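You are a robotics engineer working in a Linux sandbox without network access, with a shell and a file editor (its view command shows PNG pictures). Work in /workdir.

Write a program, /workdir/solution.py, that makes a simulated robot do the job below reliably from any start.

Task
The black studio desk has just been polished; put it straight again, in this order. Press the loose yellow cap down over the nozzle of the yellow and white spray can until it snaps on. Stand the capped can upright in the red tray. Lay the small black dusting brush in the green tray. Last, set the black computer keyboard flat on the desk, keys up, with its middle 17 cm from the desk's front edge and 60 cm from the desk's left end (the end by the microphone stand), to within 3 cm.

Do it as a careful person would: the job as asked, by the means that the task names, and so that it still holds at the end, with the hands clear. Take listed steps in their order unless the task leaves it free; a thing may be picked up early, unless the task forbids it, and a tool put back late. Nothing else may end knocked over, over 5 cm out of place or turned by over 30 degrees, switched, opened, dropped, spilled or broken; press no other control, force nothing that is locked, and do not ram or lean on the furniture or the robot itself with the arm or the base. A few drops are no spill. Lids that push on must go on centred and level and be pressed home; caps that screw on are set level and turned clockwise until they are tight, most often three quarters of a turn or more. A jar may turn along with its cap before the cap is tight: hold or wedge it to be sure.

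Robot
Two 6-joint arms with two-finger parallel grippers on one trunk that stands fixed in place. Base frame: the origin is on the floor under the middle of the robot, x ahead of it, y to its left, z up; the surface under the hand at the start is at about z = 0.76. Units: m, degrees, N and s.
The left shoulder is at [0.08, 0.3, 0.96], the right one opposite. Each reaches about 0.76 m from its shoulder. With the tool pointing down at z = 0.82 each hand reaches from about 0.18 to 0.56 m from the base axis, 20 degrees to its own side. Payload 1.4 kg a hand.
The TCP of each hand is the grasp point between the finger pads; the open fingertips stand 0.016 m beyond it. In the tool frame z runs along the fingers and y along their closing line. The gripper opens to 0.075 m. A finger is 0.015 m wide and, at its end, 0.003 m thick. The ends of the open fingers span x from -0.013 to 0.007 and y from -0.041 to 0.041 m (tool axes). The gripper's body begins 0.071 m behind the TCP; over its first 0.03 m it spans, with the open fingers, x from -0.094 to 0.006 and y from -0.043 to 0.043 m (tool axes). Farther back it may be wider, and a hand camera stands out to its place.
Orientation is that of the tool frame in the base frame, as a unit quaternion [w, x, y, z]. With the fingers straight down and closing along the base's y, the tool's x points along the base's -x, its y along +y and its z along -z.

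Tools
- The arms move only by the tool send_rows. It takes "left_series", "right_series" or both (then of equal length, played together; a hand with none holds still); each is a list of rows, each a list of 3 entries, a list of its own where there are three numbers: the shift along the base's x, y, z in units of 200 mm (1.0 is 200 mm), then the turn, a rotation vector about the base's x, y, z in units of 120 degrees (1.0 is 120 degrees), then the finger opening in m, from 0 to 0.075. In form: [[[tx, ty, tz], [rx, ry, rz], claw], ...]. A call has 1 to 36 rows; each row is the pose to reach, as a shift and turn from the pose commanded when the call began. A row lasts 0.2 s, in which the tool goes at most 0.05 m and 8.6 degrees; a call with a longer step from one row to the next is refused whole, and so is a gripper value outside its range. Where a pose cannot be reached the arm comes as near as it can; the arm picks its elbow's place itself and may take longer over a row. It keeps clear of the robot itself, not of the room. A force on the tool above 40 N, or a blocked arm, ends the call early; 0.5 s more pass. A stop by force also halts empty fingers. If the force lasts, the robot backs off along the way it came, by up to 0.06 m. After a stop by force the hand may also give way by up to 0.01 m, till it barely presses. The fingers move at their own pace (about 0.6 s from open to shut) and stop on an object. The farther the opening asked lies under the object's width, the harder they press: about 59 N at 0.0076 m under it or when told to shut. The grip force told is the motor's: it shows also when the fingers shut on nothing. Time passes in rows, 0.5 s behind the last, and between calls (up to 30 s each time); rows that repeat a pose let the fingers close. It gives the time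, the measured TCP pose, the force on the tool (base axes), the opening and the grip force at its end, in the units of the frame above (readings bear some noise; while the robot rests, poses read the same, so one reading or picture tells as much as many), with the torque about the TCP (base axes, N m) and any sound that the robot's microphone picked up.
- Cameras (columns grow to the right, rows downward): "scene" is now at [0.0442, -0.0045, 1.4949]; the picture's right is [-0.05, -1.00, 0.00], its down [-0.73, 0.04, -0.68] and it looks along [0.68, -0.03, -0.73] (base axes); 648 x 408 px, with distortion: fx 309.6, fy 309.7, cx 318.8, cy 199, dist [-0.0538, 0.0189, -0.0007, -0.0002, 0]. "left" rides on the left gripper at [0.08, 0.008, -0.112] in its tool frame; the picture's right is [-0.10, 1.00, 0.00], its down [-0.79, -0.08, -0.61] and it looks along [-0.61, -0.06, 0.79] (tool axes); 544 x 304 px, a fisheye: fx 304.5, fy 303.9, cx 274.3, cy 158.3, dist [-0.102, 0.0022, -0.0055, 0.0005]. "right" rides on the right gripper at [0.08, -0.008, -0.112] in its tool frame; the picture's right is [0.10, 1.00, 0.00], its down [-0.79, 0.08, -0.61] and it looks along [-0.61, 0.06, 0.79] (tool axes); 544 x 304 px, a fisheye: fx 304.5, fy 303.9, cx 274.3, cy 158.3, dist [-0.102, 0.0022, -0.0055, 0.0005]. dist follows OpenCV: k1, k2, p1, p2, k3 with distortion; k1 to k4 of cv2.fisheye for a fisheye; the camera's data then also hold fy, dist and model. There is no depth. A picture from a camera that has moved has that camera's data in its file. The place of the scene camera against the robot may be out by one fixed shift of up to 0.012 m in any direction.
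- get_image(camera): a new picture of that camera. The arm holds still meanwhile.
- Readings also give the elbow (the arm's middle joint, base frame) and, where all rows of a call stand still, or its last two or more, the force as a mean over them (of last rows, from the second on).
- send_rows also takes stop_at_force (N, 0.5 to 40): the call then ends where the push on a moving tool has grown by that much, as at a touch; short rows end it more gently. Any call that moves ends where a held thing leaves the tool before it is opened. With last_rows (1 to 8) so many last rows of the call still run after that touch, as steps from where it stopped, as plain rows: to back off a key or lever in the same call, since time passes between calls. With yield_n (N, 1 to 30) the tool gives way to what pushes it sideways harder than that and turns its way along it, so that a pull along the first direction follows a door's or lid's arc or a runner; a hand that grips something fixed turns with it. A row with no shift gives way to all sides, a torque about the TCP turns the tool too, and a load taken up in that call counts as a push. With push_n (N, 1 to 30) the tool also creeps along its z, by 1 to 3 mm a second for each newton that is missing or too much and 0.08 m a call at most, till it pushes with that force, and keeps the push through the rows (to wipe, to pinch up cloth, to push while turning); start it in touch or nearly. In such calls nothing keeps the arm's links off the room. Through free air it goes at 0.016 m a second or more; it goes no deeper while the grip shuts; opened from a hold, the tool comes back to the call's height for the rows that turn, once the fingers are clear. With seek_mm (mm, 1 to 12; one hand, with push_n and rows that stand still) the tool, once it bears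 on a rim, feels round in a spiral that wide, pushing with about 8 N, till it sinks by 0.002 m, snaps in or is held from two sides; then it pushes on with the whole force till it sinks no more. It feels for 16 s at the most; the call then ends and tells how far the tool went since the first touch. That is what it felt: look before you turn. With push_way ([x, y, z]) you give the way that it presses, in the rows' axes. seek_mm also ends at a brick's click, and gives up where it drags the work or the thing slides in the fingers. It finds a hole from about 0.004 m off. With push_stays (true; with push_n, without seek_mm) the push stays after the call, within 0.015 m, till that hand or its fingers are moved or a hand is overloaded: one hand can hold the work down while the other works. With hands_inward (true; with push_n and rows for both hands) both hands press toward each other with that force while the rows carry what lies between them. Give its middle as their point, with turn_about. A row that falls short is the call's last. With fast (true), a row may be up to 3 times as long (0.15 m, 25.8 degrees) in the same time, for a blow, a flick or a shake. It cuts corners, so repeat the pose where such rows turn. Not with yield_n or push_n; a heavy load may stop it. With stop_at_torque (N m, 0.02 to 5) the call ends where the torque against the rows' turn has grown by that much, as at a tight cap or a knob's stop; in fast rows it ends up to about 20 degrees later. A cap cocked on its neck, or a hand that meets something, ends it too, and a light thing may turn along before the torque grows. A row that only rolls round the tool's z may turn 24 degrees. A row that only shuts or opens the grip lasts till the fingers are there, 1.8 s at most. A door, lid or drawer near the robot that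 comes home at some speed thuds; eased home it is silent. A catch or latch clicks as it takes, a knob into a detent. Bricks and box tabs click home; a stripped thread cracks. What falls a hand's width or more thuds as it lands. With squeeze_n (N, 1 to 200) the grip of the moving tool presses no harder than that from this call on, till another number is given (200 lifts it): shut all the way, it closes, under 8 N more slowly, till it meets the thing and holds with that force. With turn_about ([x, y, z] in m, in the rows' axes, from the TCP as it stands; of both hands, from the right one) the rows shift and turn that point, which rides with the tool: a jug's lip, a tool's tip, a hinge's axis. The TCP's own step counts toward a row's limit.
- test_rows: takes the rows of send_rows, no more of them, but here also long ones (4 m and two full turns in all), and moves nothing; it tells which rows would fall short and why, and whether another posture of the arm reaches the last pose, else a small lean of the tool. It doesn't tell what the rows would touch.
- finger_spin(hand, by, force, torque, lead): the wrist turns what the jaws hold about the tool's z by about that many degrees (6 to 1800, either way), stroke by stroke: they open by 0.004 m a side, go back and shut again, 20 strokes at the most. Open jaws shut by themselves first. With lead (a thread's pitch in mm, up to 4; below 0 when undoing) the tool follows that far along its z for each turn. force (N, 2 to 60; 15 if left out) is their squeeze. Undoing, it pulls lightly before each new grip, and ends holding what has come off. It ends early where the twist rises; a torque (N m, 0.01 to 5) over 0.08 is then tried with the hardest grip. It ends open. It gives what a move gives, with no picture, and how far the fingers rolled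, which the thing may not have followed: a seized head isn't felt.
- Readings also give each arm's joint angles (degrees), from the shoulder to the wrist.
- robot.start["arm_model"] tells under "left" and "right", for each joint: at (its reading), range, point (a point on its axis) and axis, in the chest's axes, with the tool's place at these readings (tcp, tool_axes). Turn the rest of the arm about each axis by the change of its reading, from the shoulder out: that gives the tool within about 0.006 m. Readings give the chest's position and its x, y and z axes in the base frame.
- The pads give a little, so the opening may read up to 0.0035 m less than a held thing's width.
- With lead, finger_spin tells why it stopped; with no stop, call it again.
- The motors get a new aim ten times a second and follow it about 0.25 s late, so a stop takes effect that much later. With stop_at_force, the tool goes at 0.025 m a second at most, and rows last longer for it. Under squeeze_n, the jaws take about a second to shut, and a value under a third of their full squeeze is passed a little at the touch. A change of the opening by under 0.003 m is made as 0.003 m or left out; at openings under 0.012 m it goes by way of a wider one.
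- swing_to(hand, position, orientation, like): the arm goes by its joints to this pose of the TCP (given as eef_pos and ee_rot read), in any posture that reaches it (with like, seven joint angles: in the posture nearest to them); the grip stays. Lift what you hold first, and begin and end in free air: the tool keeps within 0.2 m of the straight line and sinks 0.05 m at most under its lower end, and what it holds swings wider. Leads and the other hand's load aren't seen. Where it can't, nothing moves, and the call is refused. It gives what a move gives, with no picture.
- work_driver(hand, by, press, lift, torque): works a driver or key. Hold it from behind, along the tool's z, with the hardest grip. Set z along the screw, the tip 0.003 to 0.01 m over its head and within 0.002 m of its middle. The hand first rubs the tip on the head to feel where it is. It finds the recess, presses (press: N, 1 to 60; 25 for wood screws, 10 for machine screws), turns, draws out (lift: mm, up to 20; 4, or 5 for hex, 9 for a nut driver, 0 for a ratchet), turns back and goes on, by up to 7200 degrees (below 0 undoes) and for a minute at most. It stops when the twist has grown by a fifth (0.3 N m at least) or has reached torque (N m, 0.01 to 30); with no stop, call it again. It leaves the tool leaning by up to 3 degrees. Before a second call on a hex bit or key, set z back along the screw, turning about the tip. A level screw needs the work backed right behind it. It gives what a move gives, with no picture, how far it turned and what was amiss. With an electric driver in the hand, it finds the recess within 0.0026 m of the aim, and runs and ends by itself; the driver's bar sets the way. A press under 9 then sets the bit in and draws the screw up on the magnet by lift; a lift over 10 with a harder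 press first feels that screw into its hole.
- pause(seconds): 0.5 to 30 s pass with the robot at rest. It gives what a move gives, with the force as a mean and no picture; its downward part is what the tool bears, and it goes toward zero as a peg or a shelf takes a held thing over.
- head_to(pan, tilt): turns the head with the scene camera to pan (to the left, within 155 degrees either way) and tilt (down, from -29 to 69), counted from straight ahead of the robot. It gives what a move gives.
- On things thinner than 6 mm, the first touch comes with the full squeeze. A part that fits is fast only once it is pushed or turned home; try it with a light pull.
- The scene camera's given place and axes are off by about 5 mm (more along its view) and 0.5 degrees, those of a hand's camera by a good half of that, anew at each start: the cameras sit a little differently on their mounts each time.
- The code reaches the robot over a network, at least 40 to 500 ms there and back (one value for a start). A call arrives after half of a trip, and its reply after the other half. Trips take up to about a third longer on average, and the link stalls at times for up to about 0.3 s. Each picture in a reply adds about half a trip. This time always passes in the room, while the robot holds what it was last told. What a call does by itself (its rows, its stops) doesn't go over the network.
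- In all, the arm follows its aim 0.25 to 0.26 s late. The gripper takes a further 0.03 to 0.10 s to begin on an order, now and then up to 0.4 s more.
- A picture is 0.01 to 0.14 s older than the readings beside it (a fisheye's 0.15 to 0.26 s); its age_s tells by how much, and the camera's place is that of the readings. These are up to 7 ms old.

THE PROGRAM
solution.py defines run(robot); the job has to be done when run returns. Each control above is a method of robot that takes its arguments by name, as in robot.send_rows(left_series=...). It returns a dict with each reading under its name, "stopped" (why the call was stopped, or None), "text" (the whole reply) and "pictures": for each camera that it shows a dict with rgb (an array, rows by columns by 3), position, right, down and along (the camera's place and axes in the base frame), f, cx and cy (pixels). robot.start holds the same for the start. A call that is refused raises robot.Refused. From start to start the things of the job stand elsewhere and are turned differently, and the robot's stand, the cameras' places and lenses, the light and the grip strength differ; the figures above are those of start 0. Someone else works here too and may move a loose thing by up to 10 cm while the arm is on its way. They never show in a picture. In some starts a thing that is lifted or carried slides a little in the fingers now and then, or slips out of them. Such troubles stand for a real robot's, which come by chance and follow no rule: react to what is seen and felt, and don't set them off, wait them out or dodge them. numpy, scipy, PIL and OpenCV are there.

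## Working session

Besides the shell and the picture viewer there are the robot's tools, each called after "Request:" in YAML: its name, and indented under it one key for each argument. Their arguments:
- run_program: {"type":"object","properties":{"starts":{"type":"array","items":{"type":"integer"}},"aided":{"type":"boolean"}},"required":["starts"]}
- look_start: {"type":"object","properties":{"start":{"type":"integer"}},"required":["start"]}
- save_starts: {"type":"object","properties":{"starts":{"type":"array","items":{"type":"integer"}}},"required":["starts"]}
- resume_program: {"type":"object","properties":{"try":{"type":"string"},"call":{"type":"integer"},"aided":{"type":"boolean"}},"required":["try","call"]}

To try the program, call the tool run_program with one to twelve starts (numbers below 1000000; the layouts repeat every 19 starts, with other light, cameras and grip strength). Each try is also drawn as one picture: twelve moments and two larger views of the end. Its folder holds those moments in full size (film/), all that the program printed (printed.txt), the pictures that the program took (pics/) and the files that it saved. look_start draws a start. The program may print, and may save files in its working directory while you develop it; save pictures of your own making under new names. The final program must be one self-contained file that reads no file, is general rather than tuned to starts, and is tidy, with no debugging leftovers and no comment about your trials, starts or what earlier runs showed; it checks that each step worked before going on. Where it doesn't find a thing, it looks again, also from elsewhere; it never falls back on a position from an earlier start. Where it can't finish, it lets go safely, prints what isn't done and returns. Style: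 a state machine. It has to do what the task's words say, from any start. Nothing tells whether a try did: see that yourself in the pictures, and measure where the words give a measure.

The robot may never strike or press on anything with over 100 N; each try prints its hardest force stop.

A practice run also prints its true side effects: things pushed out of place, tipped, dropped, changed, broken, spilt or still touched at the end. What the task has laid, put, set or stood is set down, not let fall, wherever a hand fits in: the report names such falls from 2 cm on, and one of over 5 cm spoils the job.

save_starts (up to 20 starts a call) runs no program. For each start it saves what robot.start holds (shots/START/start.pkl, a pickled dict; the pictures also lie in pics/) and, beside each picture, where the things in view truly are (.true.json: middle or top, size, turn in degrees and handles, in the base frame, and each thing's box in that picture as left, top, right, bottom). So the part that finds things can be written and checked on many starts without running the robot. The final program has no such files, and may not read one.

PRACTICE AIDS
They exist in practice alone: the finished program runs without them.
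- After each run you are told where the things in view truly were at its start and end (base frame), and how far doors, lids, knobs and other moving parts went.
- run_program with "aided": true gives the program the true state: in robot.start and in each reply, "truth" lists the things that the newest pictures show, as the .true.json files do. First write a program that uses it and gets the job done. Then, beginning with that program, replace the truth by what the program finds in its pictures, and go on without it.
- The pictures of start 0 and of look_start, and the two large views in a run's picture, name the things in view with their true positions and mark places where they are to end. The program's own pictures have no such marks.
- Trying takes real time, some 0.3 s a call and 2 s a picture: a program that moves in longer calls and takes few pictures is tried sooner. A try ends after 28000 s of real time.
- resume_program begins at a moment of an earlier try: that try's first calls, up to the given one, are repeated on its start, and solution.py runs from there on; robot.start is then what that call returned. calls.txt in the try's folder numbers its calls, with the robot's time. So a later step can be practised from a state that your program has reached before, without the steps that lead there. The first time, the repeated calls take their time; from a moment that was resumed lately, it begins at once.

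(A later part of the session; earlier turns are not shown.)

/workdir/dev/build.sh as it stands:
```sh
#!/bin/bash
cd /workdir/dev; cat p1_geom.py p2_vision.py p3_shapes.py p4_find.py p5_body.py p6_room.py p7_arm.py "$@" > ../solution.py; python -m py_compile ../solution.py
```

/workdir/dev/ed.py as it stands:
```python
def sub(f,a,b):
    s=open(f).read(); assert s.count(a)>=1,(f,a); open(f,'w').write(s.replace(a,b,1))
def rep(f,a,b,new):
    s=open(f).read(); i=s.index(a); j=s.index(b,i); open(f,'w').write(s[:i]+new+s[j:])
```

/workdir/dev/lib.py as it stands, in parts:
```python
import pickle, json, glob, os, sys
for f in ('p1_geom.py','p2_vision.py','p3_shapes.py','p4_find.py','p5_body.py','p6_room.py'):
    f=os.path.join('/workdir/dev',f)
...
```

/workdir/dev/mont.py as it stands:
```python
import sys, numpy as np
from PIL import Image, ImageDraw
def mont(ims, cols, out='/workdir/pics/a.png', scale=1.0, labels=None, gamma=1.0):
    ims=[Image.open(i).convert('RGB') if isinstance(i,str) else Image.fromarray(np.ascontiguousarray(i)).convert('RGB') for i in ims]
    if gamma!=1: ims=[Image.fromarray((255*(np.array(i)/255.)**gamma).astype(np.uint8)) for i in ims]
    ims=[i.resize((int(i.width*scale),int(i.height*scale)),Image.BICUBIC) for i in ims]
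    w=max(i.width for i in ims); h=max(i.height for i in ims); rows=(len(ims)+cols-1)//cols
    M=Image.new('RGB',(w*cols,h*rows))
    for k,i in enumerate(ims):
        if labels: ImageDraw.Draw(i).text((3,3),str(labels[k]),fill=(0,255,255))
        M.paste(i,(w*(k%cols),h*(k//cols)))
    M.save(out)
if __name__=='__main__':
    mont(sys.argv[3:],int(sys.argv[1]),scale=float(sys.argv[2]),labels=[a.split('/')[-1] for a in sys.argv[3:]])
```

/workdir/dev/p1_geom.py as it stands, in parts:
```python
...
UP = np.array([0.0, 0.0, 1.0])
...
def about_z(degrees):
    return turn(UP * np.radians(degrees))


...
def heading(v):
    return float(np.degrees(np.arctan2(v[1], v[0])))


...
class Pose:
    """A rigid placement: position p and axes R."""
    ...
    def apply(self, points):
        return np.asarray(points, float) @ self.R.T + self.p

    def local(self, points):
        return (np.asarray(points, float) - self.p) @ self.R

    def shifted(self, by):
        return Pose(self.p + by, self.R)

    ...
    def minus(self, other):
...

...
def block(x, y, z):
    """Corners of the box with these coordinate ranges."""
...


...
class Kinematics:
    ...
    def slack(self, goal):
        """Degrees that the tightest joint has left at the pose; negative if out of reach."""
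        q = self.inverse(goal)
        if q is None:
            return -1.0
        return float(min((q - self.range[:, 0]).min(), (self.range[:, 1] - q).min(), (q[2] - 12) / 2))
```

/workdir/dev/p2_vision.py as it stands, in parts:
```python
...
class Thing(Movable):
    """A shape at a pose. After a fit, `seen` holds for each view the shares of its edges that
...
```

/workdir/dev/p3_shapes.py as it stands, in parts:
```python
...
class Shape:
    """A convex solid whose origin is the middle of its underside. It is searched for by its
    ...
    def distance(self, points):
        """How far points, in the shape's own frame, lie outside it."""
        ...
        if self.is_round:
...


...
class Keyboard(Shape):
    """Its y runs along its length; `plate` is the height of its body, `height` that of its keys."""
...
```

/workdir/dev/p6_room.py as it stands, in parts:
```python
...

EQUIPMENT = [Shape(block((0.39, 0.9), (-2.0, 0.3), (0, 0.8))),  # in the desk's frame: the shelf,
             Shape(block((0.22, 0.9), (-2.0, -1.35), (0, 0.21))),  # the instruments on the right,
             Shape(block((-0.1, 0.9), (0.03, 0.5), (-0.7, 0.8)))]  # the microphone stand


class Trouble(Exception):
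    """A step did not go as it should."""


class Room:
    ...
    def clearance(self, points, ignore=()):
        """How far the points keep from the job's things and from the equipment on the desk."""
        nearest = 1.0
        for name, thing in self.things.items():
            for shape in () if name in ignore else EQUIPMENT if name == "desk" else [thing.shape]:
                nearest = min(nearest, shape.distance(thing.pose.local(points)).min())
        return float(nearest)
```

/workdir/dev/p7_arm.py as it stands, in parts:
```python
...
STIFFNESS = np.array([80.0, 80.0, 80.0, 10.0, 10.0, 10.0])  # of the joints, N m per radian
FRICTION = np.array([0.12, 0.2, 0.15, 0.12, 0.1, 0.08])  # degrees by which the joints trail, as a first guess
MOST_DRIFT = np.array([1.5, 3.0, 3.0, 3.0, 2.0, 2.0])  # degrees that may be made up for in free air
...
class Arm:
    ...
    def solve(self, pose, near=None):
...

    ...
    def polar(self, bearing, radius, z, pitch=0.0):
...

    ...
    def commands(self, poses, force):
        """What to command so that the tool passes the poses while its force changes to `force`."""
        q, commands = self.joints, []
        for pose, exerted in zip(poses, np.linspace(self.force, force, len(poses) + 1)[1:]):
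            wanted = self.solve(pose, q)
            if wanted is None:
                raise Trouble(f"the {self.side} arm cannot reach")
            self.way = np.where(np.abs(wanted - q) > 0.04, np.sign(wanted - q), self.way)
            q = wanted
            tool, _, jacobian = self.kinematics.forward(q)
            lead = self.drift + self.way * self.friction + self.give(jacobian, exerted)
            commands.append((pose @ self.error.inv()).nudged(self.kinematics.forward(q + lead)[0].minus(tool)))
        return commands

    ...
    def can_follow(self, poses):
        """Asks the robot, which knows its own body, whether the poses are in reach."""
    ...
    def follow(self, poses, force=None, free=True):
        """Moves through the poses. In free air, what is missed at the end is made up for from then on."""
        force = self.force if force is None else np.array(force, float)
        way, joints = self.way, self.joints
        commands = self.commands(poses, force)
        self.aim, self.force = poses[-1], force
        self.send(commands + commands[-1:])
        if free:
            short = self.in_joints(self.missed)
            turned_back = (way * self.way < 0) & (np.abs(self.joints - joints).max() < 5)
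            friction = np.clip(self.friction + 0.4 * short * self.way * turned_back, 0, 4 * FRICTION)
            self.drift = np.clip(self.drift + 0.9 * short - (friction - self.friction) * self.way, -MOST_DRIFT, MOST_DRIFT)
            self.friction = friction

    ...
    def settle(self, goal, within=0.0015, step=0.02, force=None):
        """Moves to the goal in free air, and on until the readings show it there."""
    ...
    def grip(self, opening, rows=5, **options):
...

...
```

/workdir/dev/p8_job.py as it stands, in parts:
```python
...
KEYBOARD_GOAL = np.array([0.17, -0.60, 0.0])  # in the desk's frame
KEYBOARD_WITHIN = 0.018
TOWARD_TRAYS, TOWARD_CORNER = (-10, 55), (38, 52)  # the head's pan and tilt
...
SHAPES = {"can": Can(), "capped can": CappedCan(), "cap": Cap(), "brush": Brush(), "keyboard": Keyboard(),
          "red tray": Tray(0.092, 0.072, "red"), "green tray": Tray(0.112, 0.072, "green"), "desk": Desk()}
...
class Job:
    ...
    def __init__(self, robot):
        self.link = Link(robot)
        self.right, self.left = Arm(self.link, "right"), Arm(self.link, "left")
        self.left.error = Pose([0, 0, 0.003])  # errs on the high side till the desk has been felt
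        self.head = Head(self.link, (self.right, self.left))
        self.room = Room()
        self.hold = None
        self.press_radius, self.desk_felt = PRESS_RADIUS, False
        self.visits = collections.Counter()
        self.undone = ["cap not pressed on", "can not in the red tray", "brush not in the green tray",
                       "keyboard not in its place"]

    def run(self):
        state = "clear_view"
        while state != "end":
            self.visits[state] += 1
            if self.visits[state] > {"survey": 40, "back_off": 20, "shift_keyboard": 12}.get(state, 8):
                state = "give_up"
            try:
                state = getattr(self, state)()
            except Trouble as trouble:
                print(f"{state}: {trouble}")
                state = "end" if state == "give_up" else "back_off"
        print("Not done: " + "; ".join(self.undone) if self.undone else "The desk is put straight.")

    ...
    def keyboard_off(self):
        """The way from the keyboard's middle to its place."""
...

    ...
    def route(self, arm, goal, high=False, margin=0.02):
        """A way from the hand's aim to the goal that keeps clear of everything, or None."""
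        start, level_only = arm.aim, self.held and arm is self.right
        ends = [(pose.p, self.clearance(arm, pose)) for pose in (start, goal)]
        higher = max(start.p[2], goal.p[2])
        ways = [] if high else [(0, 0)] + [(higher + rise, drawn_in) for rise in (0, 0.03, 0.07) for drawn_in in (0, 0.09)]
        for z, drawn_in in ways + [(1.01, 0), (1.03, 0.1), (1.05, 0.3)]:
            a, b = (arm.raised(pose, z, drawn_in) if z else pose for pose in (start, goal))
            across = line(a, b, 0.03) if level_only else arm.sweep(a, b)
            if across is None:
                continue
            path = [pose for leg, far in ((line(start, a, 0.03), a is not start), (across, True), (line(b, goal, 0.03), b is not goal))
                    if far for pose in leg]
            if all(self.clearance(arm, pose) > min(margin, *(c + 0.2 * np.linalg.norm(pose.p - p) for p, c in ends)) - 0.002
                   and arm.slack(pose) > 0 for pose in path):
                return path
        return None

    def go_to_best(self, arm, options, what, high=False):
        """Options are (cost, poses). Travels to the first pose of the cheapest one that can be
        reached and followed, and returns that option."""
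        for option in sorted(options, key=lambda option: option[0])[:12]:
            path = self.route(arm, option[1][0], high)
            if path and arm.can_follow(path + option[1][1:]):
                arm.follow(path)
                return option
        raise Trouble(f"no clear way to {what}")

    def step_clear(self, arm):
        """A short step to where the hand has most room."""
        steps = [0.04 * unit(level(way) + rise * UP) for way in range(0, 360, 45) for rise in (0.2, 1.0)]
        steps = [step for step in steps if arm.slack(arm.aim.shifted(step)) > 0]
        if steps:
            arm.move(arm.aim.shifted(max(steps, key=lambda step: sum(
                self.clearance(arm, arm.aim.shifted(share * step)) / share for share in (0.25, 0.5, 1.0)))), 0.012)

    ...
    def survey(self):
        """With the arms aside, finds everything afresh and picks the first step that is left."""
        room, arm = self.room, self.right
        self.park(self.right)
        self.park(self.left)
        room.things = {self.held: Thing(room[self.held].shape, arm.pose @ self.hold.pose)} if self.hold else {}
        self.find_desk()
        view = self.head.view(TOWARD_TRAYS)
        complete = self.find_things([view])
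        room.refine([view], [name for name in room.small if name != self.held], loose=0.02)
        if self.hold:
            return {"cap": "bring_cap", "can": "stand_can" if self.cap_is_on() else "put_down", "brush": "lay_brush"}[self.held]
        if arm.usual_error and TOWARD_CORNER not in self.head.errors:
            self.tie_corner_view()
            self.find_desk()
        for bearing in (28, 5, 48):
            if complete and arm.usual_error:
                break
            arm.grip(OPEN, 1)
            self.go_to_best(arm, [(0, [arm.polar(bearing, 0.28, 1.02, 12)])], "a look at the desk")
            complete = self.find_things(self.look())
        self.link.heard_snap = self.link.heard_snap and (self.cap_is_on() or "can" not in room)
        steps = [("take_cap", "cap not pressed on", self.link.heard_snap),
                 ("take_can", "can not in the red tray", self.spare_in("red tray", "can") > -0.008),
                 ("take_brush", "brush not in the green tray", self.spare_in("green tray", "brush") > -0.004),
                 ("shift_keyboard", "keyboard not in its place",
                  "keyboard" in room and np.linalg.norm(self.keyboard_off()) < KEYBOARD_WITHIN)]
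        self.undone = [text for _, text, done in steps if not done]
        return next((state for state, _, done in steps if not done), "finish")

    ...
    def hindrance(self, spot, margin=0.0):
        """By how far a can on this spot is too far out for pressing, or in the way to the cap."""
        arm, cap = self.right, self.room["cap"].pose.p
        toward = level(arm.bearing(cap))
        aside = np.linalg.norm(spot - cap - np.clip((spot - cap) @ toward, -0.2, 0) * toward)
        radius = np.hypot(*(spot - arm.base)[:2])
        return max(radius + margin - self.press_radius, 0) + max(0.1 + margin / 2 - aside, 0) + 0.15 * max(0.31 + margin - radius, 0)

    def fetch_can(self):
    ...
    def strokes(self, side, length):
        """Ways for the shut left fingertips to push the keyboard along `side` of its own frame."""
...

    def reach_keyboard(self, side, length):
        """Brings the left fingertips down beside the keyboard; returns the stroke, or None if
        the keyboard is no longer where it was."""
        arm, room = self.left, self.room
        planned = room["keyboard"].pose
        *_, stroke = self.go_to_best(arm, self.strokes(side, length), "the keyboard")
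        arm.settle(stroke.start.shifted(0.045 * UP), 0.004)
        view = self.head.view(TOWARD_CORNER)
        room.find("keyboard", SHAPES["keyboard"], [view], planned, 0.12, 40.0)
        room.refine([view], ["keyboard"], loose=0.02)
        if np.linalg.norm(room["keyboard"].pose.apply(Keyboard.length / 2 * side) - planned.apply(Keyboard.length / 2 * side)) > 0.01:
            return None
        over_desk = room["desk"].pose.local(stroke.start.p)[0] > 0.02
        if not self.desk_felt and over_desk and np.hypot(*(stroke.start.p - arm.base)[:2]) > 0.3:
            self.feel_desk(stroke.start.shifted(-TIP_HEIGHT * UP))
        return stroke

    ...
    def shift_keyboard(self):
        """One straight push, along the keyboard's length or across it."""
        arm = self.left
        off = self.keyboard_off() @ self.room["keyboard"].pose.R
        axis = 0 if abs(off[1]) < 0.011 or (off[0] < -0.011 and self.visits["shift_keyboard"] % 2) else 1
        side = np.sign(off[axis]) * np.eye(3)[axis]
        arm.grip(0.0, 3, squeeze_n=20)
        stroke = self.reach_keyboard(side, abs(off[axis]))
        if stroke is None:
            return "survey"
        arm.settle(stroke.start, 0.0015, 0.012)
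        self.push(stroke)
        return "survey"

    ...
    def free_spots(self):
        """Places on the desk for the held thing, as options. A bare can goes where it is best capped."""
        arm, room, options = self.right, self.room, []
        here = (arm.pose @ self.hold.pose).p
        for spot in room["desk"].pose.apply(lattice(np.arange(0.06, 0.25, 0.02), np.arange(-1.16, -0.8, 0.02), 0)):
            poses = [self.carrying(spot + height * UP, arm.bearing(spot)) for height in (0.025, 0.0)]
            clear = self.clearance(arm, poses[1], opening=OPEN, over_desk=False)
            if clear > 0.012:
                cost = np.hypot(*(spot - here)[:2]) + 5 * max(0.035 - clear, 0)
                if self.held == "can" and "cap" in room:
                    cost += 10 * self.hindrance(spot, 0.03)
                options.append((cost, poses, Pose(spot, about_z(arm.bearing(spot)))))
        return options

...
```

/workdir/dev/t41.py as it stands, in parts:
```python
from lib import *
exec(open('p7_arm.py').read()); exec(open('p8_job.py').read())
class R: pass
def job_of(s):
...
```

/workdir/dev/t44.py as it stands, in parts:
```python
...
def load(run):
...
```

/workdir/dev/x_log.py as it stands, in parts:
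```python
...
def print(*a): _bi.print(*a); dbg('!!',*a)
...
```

```bash
cd /workdir/dev; python - <<'E'
from ed import *
sub('p6_room.py','''class Trouble''','''STAND = Shape(block((-0.3, 0.158), (-0.43, 0.43), (0, 0.857)))  # what the robot keeps free round its stand


class Trouble''')
sub('p6_room.py','''EQUIPMENT = [''','''EQUIPMENT = [''')
sub('p6_room.py','''0.8)))]  # the microphone stand


STAND''','''0.8)))]  # the microphone stand
STAND''')
sub('p6_room.py','''from the job's things and from the equipment on the desk."""
        nearest = 1.0''','''from the job's things, the desk's equipment and the robot's stand."""
        nearest = STAND.distance(points).min()''')
sub('p8_job.py','''        return max(radius + margin - self.press_radius, 0) + max(0.1 + margin / 2 - aside, 0) + 0.15 * max(0.31 + margin - radius, 0)
''','''        return max(radius + margin - self.press_radius, 0) + max(0.11 + margin / 2 - aside, 0)
''')
sub('p8_job.py','''cost += 10 * self.hindrance(spot, 0.03)''','''cost += 10 * self.hindrance(spot, 0.03) + 1.5 * max(0.34 - np.hypot(*(spot - arm.base)[:2]), 0)''')
rep('p8_job.py','''        reached and followed, and returns that option."""''','''    def step_clear''','''        reached and followed, and returns that option. What has gone wrong before comes last."""
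        def rank(option):
            return sum(np.linalg.norm(option[1][0].minus(pose) * [1, 1, 1, 0.1, 0.1, 0.1]) < 0.015
                       for pose in self.failed), option[0]

        for option in sorted(options, key=rank)[:20]:
            path = self.route(arm, option[1][0], high)
            if path and arm.can_follow(path + option[1][1:]):
                self.chosen = [option[1][0]]
                arm.follow(path)
                return option
        raise Trouble(f"no clear way to {what}")

''')
sub('p8_job.py','''        self.hold = None
        self.press''','''        self.hold = None
        self.chosen, self.failed = [], []
        self.press''')
sub('p8_job.py','''            try:
                state = getattr(self, state)()
            except Trouble as trouble:
                print(f"{state}: {trouble}")
''','''            self.chosen = []
            try:
                state = getattr(self, state)()
            except Trouble as trouble:
                print(f"{state}: {trouble}")
                self.failed += self.chosen
''')
E
cat > t51.py <<'E'
from t41 import *
import time
for s in range(19):
    j=job_of(s); room=j.room; arm=j.left; arm.claw=0.0; arm.aim=arm.polar(90,.26,1.0); j.link.readings=dict(j.link.readings,left_grip_width=0.0)
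    for n in ('cap','brush'): room.things.pop(n)
    room.things['can']=Thing(SHAPES['capped can'],room['red tray'].pose)
    out=f'{s} front {room["desk"].pose.p[0]:.2f} '
    for it in range(8):
        kb=room['keyboard']; off=j.keyboard_off()@kb.pose.R
        if np.linalg.norm(off)<KEYBOARD_WITHIN: break
        axis=0 if abs(off[1])<0.011 or (off[0]<-0.011 and it%2==0) else 1
        side=np.sign(off[axis])*np.eye(3)[axis]; t=time.time()
        opts=sorted(j.strokes(side,abs(off[axis])),key=lambda o:o[0])
        o=next((o for o in opts if j.route(arm,o[1][0])),None)
        if o is None: out+=f' | NONE axis {axis} n{len(opts)}'; break
        st=o[2]; offset=(st.start.p-kb.pose.p)@np.cross(UP,st.way); half=abs(kb.shape.high@side)
        rate=-offset/(0.04+half**2+offset**2); z=st.start.R[:,2]
        out+=f' | ax{axis} n{len(opts)} c{o[0]:.0f} off{offset:.2f} run{st.length*1000:.0f} at{(st.start.p[:2]*100).round()} z{z[:2].round(2)} f{heading(-st.start.R[:,0]):.0f} q3 {arm.solve(st.start)[2]:.0f}'
        kb.pose=Pose(kb.pose.p+st.way*(st.length+rate*st.length*offset),about_z(kb.pose.yaw+np.degrees(rate*st.length)))
    print(out,flush=True)
E
time python t51.py
```

```text
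0 front 0.30  | ax1 n21 c12 off-0.01 run154 at[41. 71.] z[0.34 0.06] f90 q3 47 | ax0 n21 c2 off-0.00 run55 at[31. 31.] z[0.26 0.  ] f119 q3 157
1 front 0.30  | ax1 n21 c1 off-0.01 run125 at[42. 58.] z[-0.  -0.1] f89 q3 51 | ax0 n21 c2 off-0.00 run43 at[32. 21.] z[ 0.26 -0.  ] f-119 q3 146
2 front 0.30  | ax1 n21 c1 off-0.02 run62 at[36. 52.] z[-0.  -0.1] f89 q3 90 | ax0 n21 c2 off-0.00 run87 at[28. 21.] z[ 0.26 -0.  ] f-119 q3 154
3 front 0.35  | ax1 n21 c12 off-0.01 run169 at[48. 67.] z[0.34 0.06] f90 q3 39 | ax0 n21 c2 off0.00 run40 at[38. 26.] z[0.26 0.  ] f-119 q3 140
4 front 0.25  | ax1 n21 c1 off-0.01 run108 at[39. 57.] z[-0.  -0.1] f89 q3 71 | ax0 n21 c3 off-0.00 run29 at[29. 21.] z[ 0.26 -0.  ] f-119 q3 153
5 front 0.25  | ax1 n21 c5 off-0.01 run159 at[40. 67.] z[ 0.48 -0.27] f30 q3 40
6 front 0.25  | ax1 n21 c1 off-0.01 run121 at[31. 63.] z[-0.  -0.1] f89 q3 69 | ax0 n21 c12 off-0.00 run103 at[22. 26.] z[ 0.1  -0.17] f-90 q3 163
7 front 0.35  | NONE axis 0 n0
8 front 0.25  | ax1 n21 c1 off-0.02 run83 at[37. 59.] z[-0.  -0.1] f89 q3 67 | ax0 n21 c3 off0.00 run27 at[29. 26.] z[0.26 0.  ] f-119 q3 159
9 front 0.30  | ax1 n21 c1 off-0.01 run97 at[36. 61.] z[-0.  -0.1] f89 q3 65 | ax0 n21 c3 off-0.00 run105 at[26. 26.] z[ 0.42 -0.  ] f-90 q3 168
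10 front 0.30  | ax1 n21 c2 off-0.02 run38 at[38. -3.] z[0.  0.1] f-91 q3 48 | ax0 n21 c3 off0.00 run114 at[25. 26.] z[ 0.42 -0.  ] f-90 q3 169
11 front 0.30  | ax1 n21 c1 off-0.01 run91 at[39. 55.] z[-0.  -0.1] f89 q3 77 | ax0 n21 c3 off0.00 run80 at[29. 21.] z[ 0.26 -0.  ] f-120 q3 153
12 front 0.30  | ax1 n21 c1 off-0.02 run66 at[35. 63.] z[-0.  -0.1] f89 q3 61 | ax0 n21 c3 off-0.00 run102 at[27. 31.] z[0.42 0.  ] f90 q3 171
13 front 0.30  | ax0 n21 c4 off0.00 run91 at[28. 21.] z[ 0.42 -0.01] f89 q3 169
14 front 0.30  | ax1 n21 c1 off-0.02 run75 at[35. 58.] z[-0.  -0.1] f89 q3 77 | ax0 n21 c3 off-0.00 run103 at[26. 26.] z[0.42 0.  ] f-90 q3 167
15 front 0.25  | ax1 n21 c1 off-0.01 run97 at[36. 60.] z[-0.  -0.1] f89 q3 66 | ax0 n21 c3 off0.00 run57 at[26. 26.] z[ 0.42 -0.  ] f-90 q3 168
16 front 0.25  | ax1 n21 c9 off-0.01 run167 at[35. 73.] z[ 0.5  -0.11] f60 q3 37 | ax0 n21 c3 off0.00 run71 at[25. 31.] z[0.26 0.  ] f-90 q3 166
17 front 0.35  | ax1 n21 c3 off-0.02 run99 at[45. 61.] z[ 0.17 -0.11] f88 q3 45 | ax0 n21 c3 off-0.00 run51 at[37. 26.] z[0.26 0.  ] f-119 q3 143
18 front 0.30  | ax0 n21 c4 off0.00 run104 at[26. 20.] z[ 0.42 -0.01] f-91 q3 159
real	1m38.229s
user	1m38.094s
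sys	0m0.141s
```

```bash
cd /workdir/dev; python - <<'E'
from ed import *
sub('p1_geom.py','(q[2] - 12) / 2))','(q[2] - 12) / 2, 168 - q[2]))')
rep('p8_job.py','''    def reach_keyboard''','''        arm.settle(stroke.start.shifted(0.045''','''    def next_strokes(self):
        """Strokes along the keyboard's length while that is needed and possible, else across it."""
        off = self.keyboard_off() @ self.room["keyboard"].pose.R
        for axis in (1, 0):
            options = self.strokes(np.sign(off[axis]) * np.eye(3)[axis], abs(off[axis])) if abs(off[axis]) > 0.011 else []
            if options:
                return options
        return []

    def reach_keyboard(self):
        """Brings the left fingertips over the start of a stroke; returns the stroke, or None if
        the keyboard is no longer where it was."""
        arm, room = self.left, self.room
        planned = room["keyboard"].pose
        *_, stroke = self.go_to_best(arm, self.next_strokes(), "the keyboard")
''')
rep('p8_job.py','''        if np.linalg.norm(room["keyboard"].pose.apply(Keyboard.length''','''            return None
        over_desk''','''        touch = planned.local(stroke.start.p)
        if np.linalg.norm(room["keyboard"].pose.apply(touch) - stroke.start.p) > 0.01:
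''')
rep('p8_job.py','''        off = self.keyboard_off() @ self.room["keyboard"].pose.R
        axis = 0 if''','''        if stroke is None''','''        arm.grip(0.0, 3, squeeze_n=20)
        stroke = self.reach_keyboard()
''')
sub('p8_job.py','''np.linalg.norm(self.keyboard_off()) < KEYBOARD_WITHIN)]''','''np.linalg.norm(self.keyboard_off()) < within)]''')
sub('p8_job.py','''        steps = [("take_cap"''','''        within = KEYBOARD_WITHIN[self.visits["shift_keyboard"] > 4]
        steps = [("take_cap"''')
sub('p8_job.py','KEYBOARD_WITHIN = 0.018','KEYBOARD_WITHIN = (0.018, 0.025)  # at first, and when more pushes do not better it')
sub('t51.py','KEYBOARD_WITHIN','0.018')
rep('t51.py','        axis=0 if','        o=next','        opts=sorted(j.next_strokes(),key=lambda o:o[0]); axis=0\n')
sub('t51.py','st=o[2]; ','st=o[2]; side=(st.way@kb.pose.R).round(); axis=int(abs(side[1])); ')
E
python t51.py | grep -v '^\(0\|1\|2\|3\|4\|5\|17\) ' | sed 's/ax1 n.*| ax0/../' &
cat > t52.py <<'E'
from lib import *
R=[]
for d in sorted(glob.glob('../runs/'+sys.argv[1]+'*/moves.pkl')):
    M=pickle.load(open(d,'rb'))
    for a,m in zip(M,M[1:]):
        if m['free'] and m['side']=='right' and a['side']=='right' and a['free']: R.append((a,m,d))
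for j in range(6):
    out=f'j{j+1}'
    for name,sel in (('same small',lambda a,m,dq,flip:not flip and np.abs(dq).max()<5),('flip small',lambda a,m,dq,flip:flip and np.abs(dq).max()<5),('same big',lambda a,m,dq,flip:not flip and np.abs(dq).max()>=5),('flip big',lambda a,m,dq,flip:flip and np.abs(dq).max()>=5)):
        v=[m['short'][j]*m['way'][j] for a,m,d in R if sel(a,m,m['q']-m['q0'],a['way'][j]*m['way'][j]<0)]
        out+=f' | {name} n{len(v)} {np.percentile(v,[5,50,95]).round(2)}'
    h=[(m['lag'][j]-a['lag'][j])*m['way'][j]/2 for a,m,d in R if a['way'][j]*m['way'][j]<0 and np.abs(m['q']-m['q0']).max()<8 and (m['q']-m['q0'])[j]*m['way'][j]>.15 and (a['q']-a['q0'])[j]*a['way'][j]>.15]
    print(out,'| half',len(h),np.percentile(h,[10,50,90]).round(2),'used',np.percentile([m['friction'][j] for a,m,d in R],[10,50,90]).round(2))
E
python t52.py 021; wait
```

```text
j1 | same small n59 [-0.17  0.02  0.18] | flip small n28 [-0.16 -0.01  0.27] | same big n86 [-0.22 -0.    0.29] | flip big n77 [-0.35 -0.05  0.28] | half 29 [0.04 0.11 0.19] used [0.05 0.12 0.2 ]
j2 | same small n57 [-0.29  0.01  0.36] | flip small n30 [-0.47  0.09  1.08] | same big n88 [-0.68 -0.06  0.4 ] | flip big n75 [-0.38  0.21  1.36] | half 20 [0.26 0.59 0.75] used [0.2  0.46 0.69]
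j3 | same small n57 [-0.71 -0.04  0.66] | flip small n30 [-0.81 -0.01  1.13] | same big n100 [-0.73  0.01  0.57] | flip big n63 [-0.41  0.22  1.2 ] | half 48 [0.14 0.41 0.66] used [0.15 0.22 0.53]
j4 | same small n52 [-0.63 -0.07  0.54] | flip small n35 [-0.61  0.07  0.77] | same big n93 [-0.49  0.06  0.55] | flip big n70 [-0.56  0.12  0.85] | half 50 [-0.05  0.28  0.53] used [0.09 0.24 0.48]
j5 | same small n56 [-0.27  0.05  0.34] | flip small n31 [-0.26  0.07  0.35] | same big n73 [-0.28  0.03  0.4 ] | flip big n90 [-0.41  0.08  0.37] | half 28 [-0.01  0.15  0.26] used [0.07 0.15 0.22]
j6 | same small n50 [-0.22  0.    0.25] | flip small n37 [-0.16  0.05  0.33] | same big n86 [-0.31 -0.    0.41] | flip big n77 [-0.33  0.03  0.28] | half 26 [0.06 0.18 0.32] used [0.08 0.16 0.23]
6 front 0.25  | .. n21 c12 off-0.00 run103 at[22. 26.] z[ 0.1  -0.17] f-90 q3 163
7 front 0.35  | ax1 n21 c9 off-0.01 run154 at[53. 61.] z[ 0.5  -0.11] f60 q3 37
8 front 0.25  | .. n21 c3 off0.00 run27 at[29. 26.] z[0.26 0.  ] f-119 q3 159
9 front 0.30  | .. n21 c4 off0.00 run105 at[27. 26.] z[ 0.26 -0.  ] f-90 q3 159
10 front 0.30  | .. n21 c4 off0.00 run114 at[26. 26.] z[ 0.26 -0.  ] f-90 q3 161
11 front 0.30  | .. n21 c3 off0.00 run80 at[29. 21.] z[ 0.26 -0.  ] f-120 q3 153
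12 front 0.30  | .. n21 c3 off-0.00 run102 at[27. 31.] z[0.26 0.  ] f-90 q3 162
13 front 0.30  | ax0 n21 c4 off0.00 run91 at[28. 21.] z[ 0.42 -0.01] f-91 q3 158
14 front 0.30  | .. n21 c4 off0.00 run103 at[27. 26.] z[0.26 0.  ] f-90 q3 158
15 front 0.25  | .. n21 c4 off-0.00 run57 at[26. 26.] z[ 0.26 -0.  ] f-90 q3 159
16 front 0.25  | .. n21 c8 off0.00 run71 at[25. 31.] z[ 0.26 -0.17] f90 q3 162
18 front 0.30  | ax0 n21 c4 off0.00 run104 at[26. 20.] z[ 0.42 -0.01] f-91 q3 159
```

```bash
cd /workdir/dev; python - <<'E'
from lib import *
np.set_printoptions(precision=2,formatter={'float':lambda x:'%5.2f'%x if abs(x)<10 else '%5.0f'%x})
M=pickle.load(open('../runs/021_start14/moves.pkl','rb'))
for m in [m for m in M if m['side']=='right'][2:52]:
    if np.linalg.norm(m['force'])>2.5: continue
    print(m['i'],'f' if m['free'] else 'c','n%2d'%m['n'],'dq',(m['q']-m['q0'])[1:4],'lag',m['lag'][1:4],'short',m['short'][1:4],''.join('+' if w>0 else '-' for w in m['way'][1:4]))
E
```

```text
13 f n 9 dq [  -15    11 -8.30] lag [-0.54  0.49 -0.60] short [-0.12  0.40 -0.45] -+-
18 f n 8 dq [   14  7.00   -51] lag [ 0.81  0.17 -0.36] short [ 0.95 -0.30  0.21] ++-
21 f n 1 dq [ 1.00  0.00 -0.10] lag [ 0.61 -0.65 -0.28] short [-0.11 -0.53  0.08] +--
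22 f n 3 dq [ 6.10 -2.80 -3.60] lag [ 0.44 -0.31 -0.68] short [-0.18  0.28 -0.39] +--
25 f n 3 dq [ 5.30 -2.40 -3.30] lag [ 0.69 -0.53 -0.35] short [ 0.23 -0.20  0.30] +--
29 f n 3 dq [-0.10 -3.20  6.10] lag [-1.27 -0.65 -0.81] short [-1.50 -0.12 -0.72] --+
33 f n10 dq [  -27    31 -7.60] lag [-0.17  0.03 -1.20] short [ 0.52 -0.06 -0.18] ++-
36 f n 2 dq [ 6.80 -7.40  6.00] lag [ 0.17 -1.13 -0.34] short [ 0.39 -0.45  0.60] +-+
37 c n 3 dq [ 1.10  1.20 -1.90] lag [ 0.29 -0.17 -1.05] short [ 0.15  0.21 -0.41] ++-
39 c n 1 dq [-0.10 -0.10  0.00] lag [-0.28 -0.23 -0.66] short [-0.01  0.13 -0.02] -+-
41 f n 5 dq [  -10 -0.90    10] lag [-0.64 -0.39  0.12] short [-0.38  0.68  0.54] --+
43 f n10 dq [   16   -33    52] lag [ 0.28 -0.11  0.14] short [ 0.89 -0.37  0.32] -+-
53 f n17 dq [ 5.60    29   -59] lag [ 0.56  0.41 -0.34] short [-0.03  0.49 -0.46] ++-
57 f n 3 dq [ 6.80 -1.00 -5.20] lag [ 0.43 -0.40 -0.60] short [-0.13 -0.03 -0.32] +--
60 f n 3 dq [ 5.40 -1.50 -4.80] lag [ 0.50 -0.37 -0.46] short [ 0.05  0.02  0.13] +--
64 f n 4 dq [-3.90 -2.80  7.90] lag [-1.06 -0.16  0.05] short [-1.14  0.23  0.25] --+
68 f n15 dq [  -33 -1.00    31] lag [ 0.59 -0.64 -0.13] short [ 1.11 -0.47  0.12] +--
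71 f n 3 dq [   17   -20  6.30] lag [ 0.68 -1.01  0.62] short [ 0.21 -0.43  0.52] +-+
74 f n 4 dq [ 0.20  5.80 -5.00] lag [-0.02  0.27 -0.44] short [-0.28  0.54 -0.79] -+-
77 f n 1 dq [ 0.00  2.50 -2.90] lag [-0.28 -0.12 -0.12] short [-0.28 -0.33  0.24] -+-
78 f n 1 dq [ 0.00 -1.10  0.60] lag [-0.52 -0.08 -0.25] short [-0.26  0.71 -0.34] --+
79 f n 1 dq [-0.10  0.50 -0.40] lag [-0.67  0.21 -0.13] short [-0.17  0.21  0.09] -+-
80 f n 1 dq [-0.20  0.30  0.00] lag [-0.61  0.08  0.06] short [ 0.04 -0.11  0.19] -++
81 c n 3 dq [-0.10  1.70 -1.40] lag [ 0.46  0.89 -0.28] short [ 0.15  0.36 -0.84] ++-
98 c n 1 dq [-0.10 -0.10  0.00] lag [-0.52 -0.20  0.05] short [ 0.10  0.03  0.01] --+
101 f n 4 dq [-0.20 -2.50  2.50] lag [-1.28 -0.90 -0.15] short [-0.09 -0.27  0.46] --+
104 f n 3 dq [-0.10 -6.70  6.90] lag [-0.65 -1.42  0.06] short [ 0.21 -0.53  0.27] +-+
106 f n 4 dq [   29   -46    16] lag [ 0.49 -1.18  0.22] short [ 1.26  0.17  0.19] +-+
109 f n 1 dq [ 0.70  4.80 -3.00] lag [-1.18  0.36 -0.99] short [-1.14  1.30 -1.10] -+-
110 f n 1 dq [-0.20  0.40 -0.50] lag [-2.10  1.19 -1.49] short [-1.00  0.90 -0.58] -+-
111 f n 1 dq [-1.20  1.60 -1.00] lag [-1.58  0.05 -0.82] short [ 0.44 -1.08  0.63] -+-
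114 f n 3 dq [-1.00  5.10 -3.80] lag [-1.84  0.25 -1.15] short [-0.20  0.09 -0.27] -+-
115 c n 3 dq [-1.10  4.40 -3.90] lag [-1.57 -0.05 -0.89] short [ 0.24 -0.30  0.24] -+-
117 c n 1 dq [ 0.10 -0.50  0.50] lag [ 0.23 -0.39  0.17] short [-0.01  0.20 -0.32] +-+
119 f n 5 dq [-3.40 -7.50    11] lag [-1.17 -0.11 -0.12] short [-0.06  0.43 -0.59] --+
```

```bash
cd /workdir/dev; python - <<'E'
from ed import *
sub('p7_arm.py','FRICTION = np.array([0.12, 0.2, 0.15, 0.12, 0.1, 0.08])','FRICTION = np.array([0.1, 0.48, 0.33, 0.2, 0.14, 0.15])')
sub('p7_arm.py','turned_back, 0, 4 * FRICTION)','turned_back, 0.5 * FRICTION, 1.7 * FRICTION)')
sub('p7_arm.py','np.abs(wanted - q) > 0.04','np.abs(wanted - q) > 0.07')
E
./build.sh p8_job.py x_log.py x_dbg.py
```

```text
(no output)
```

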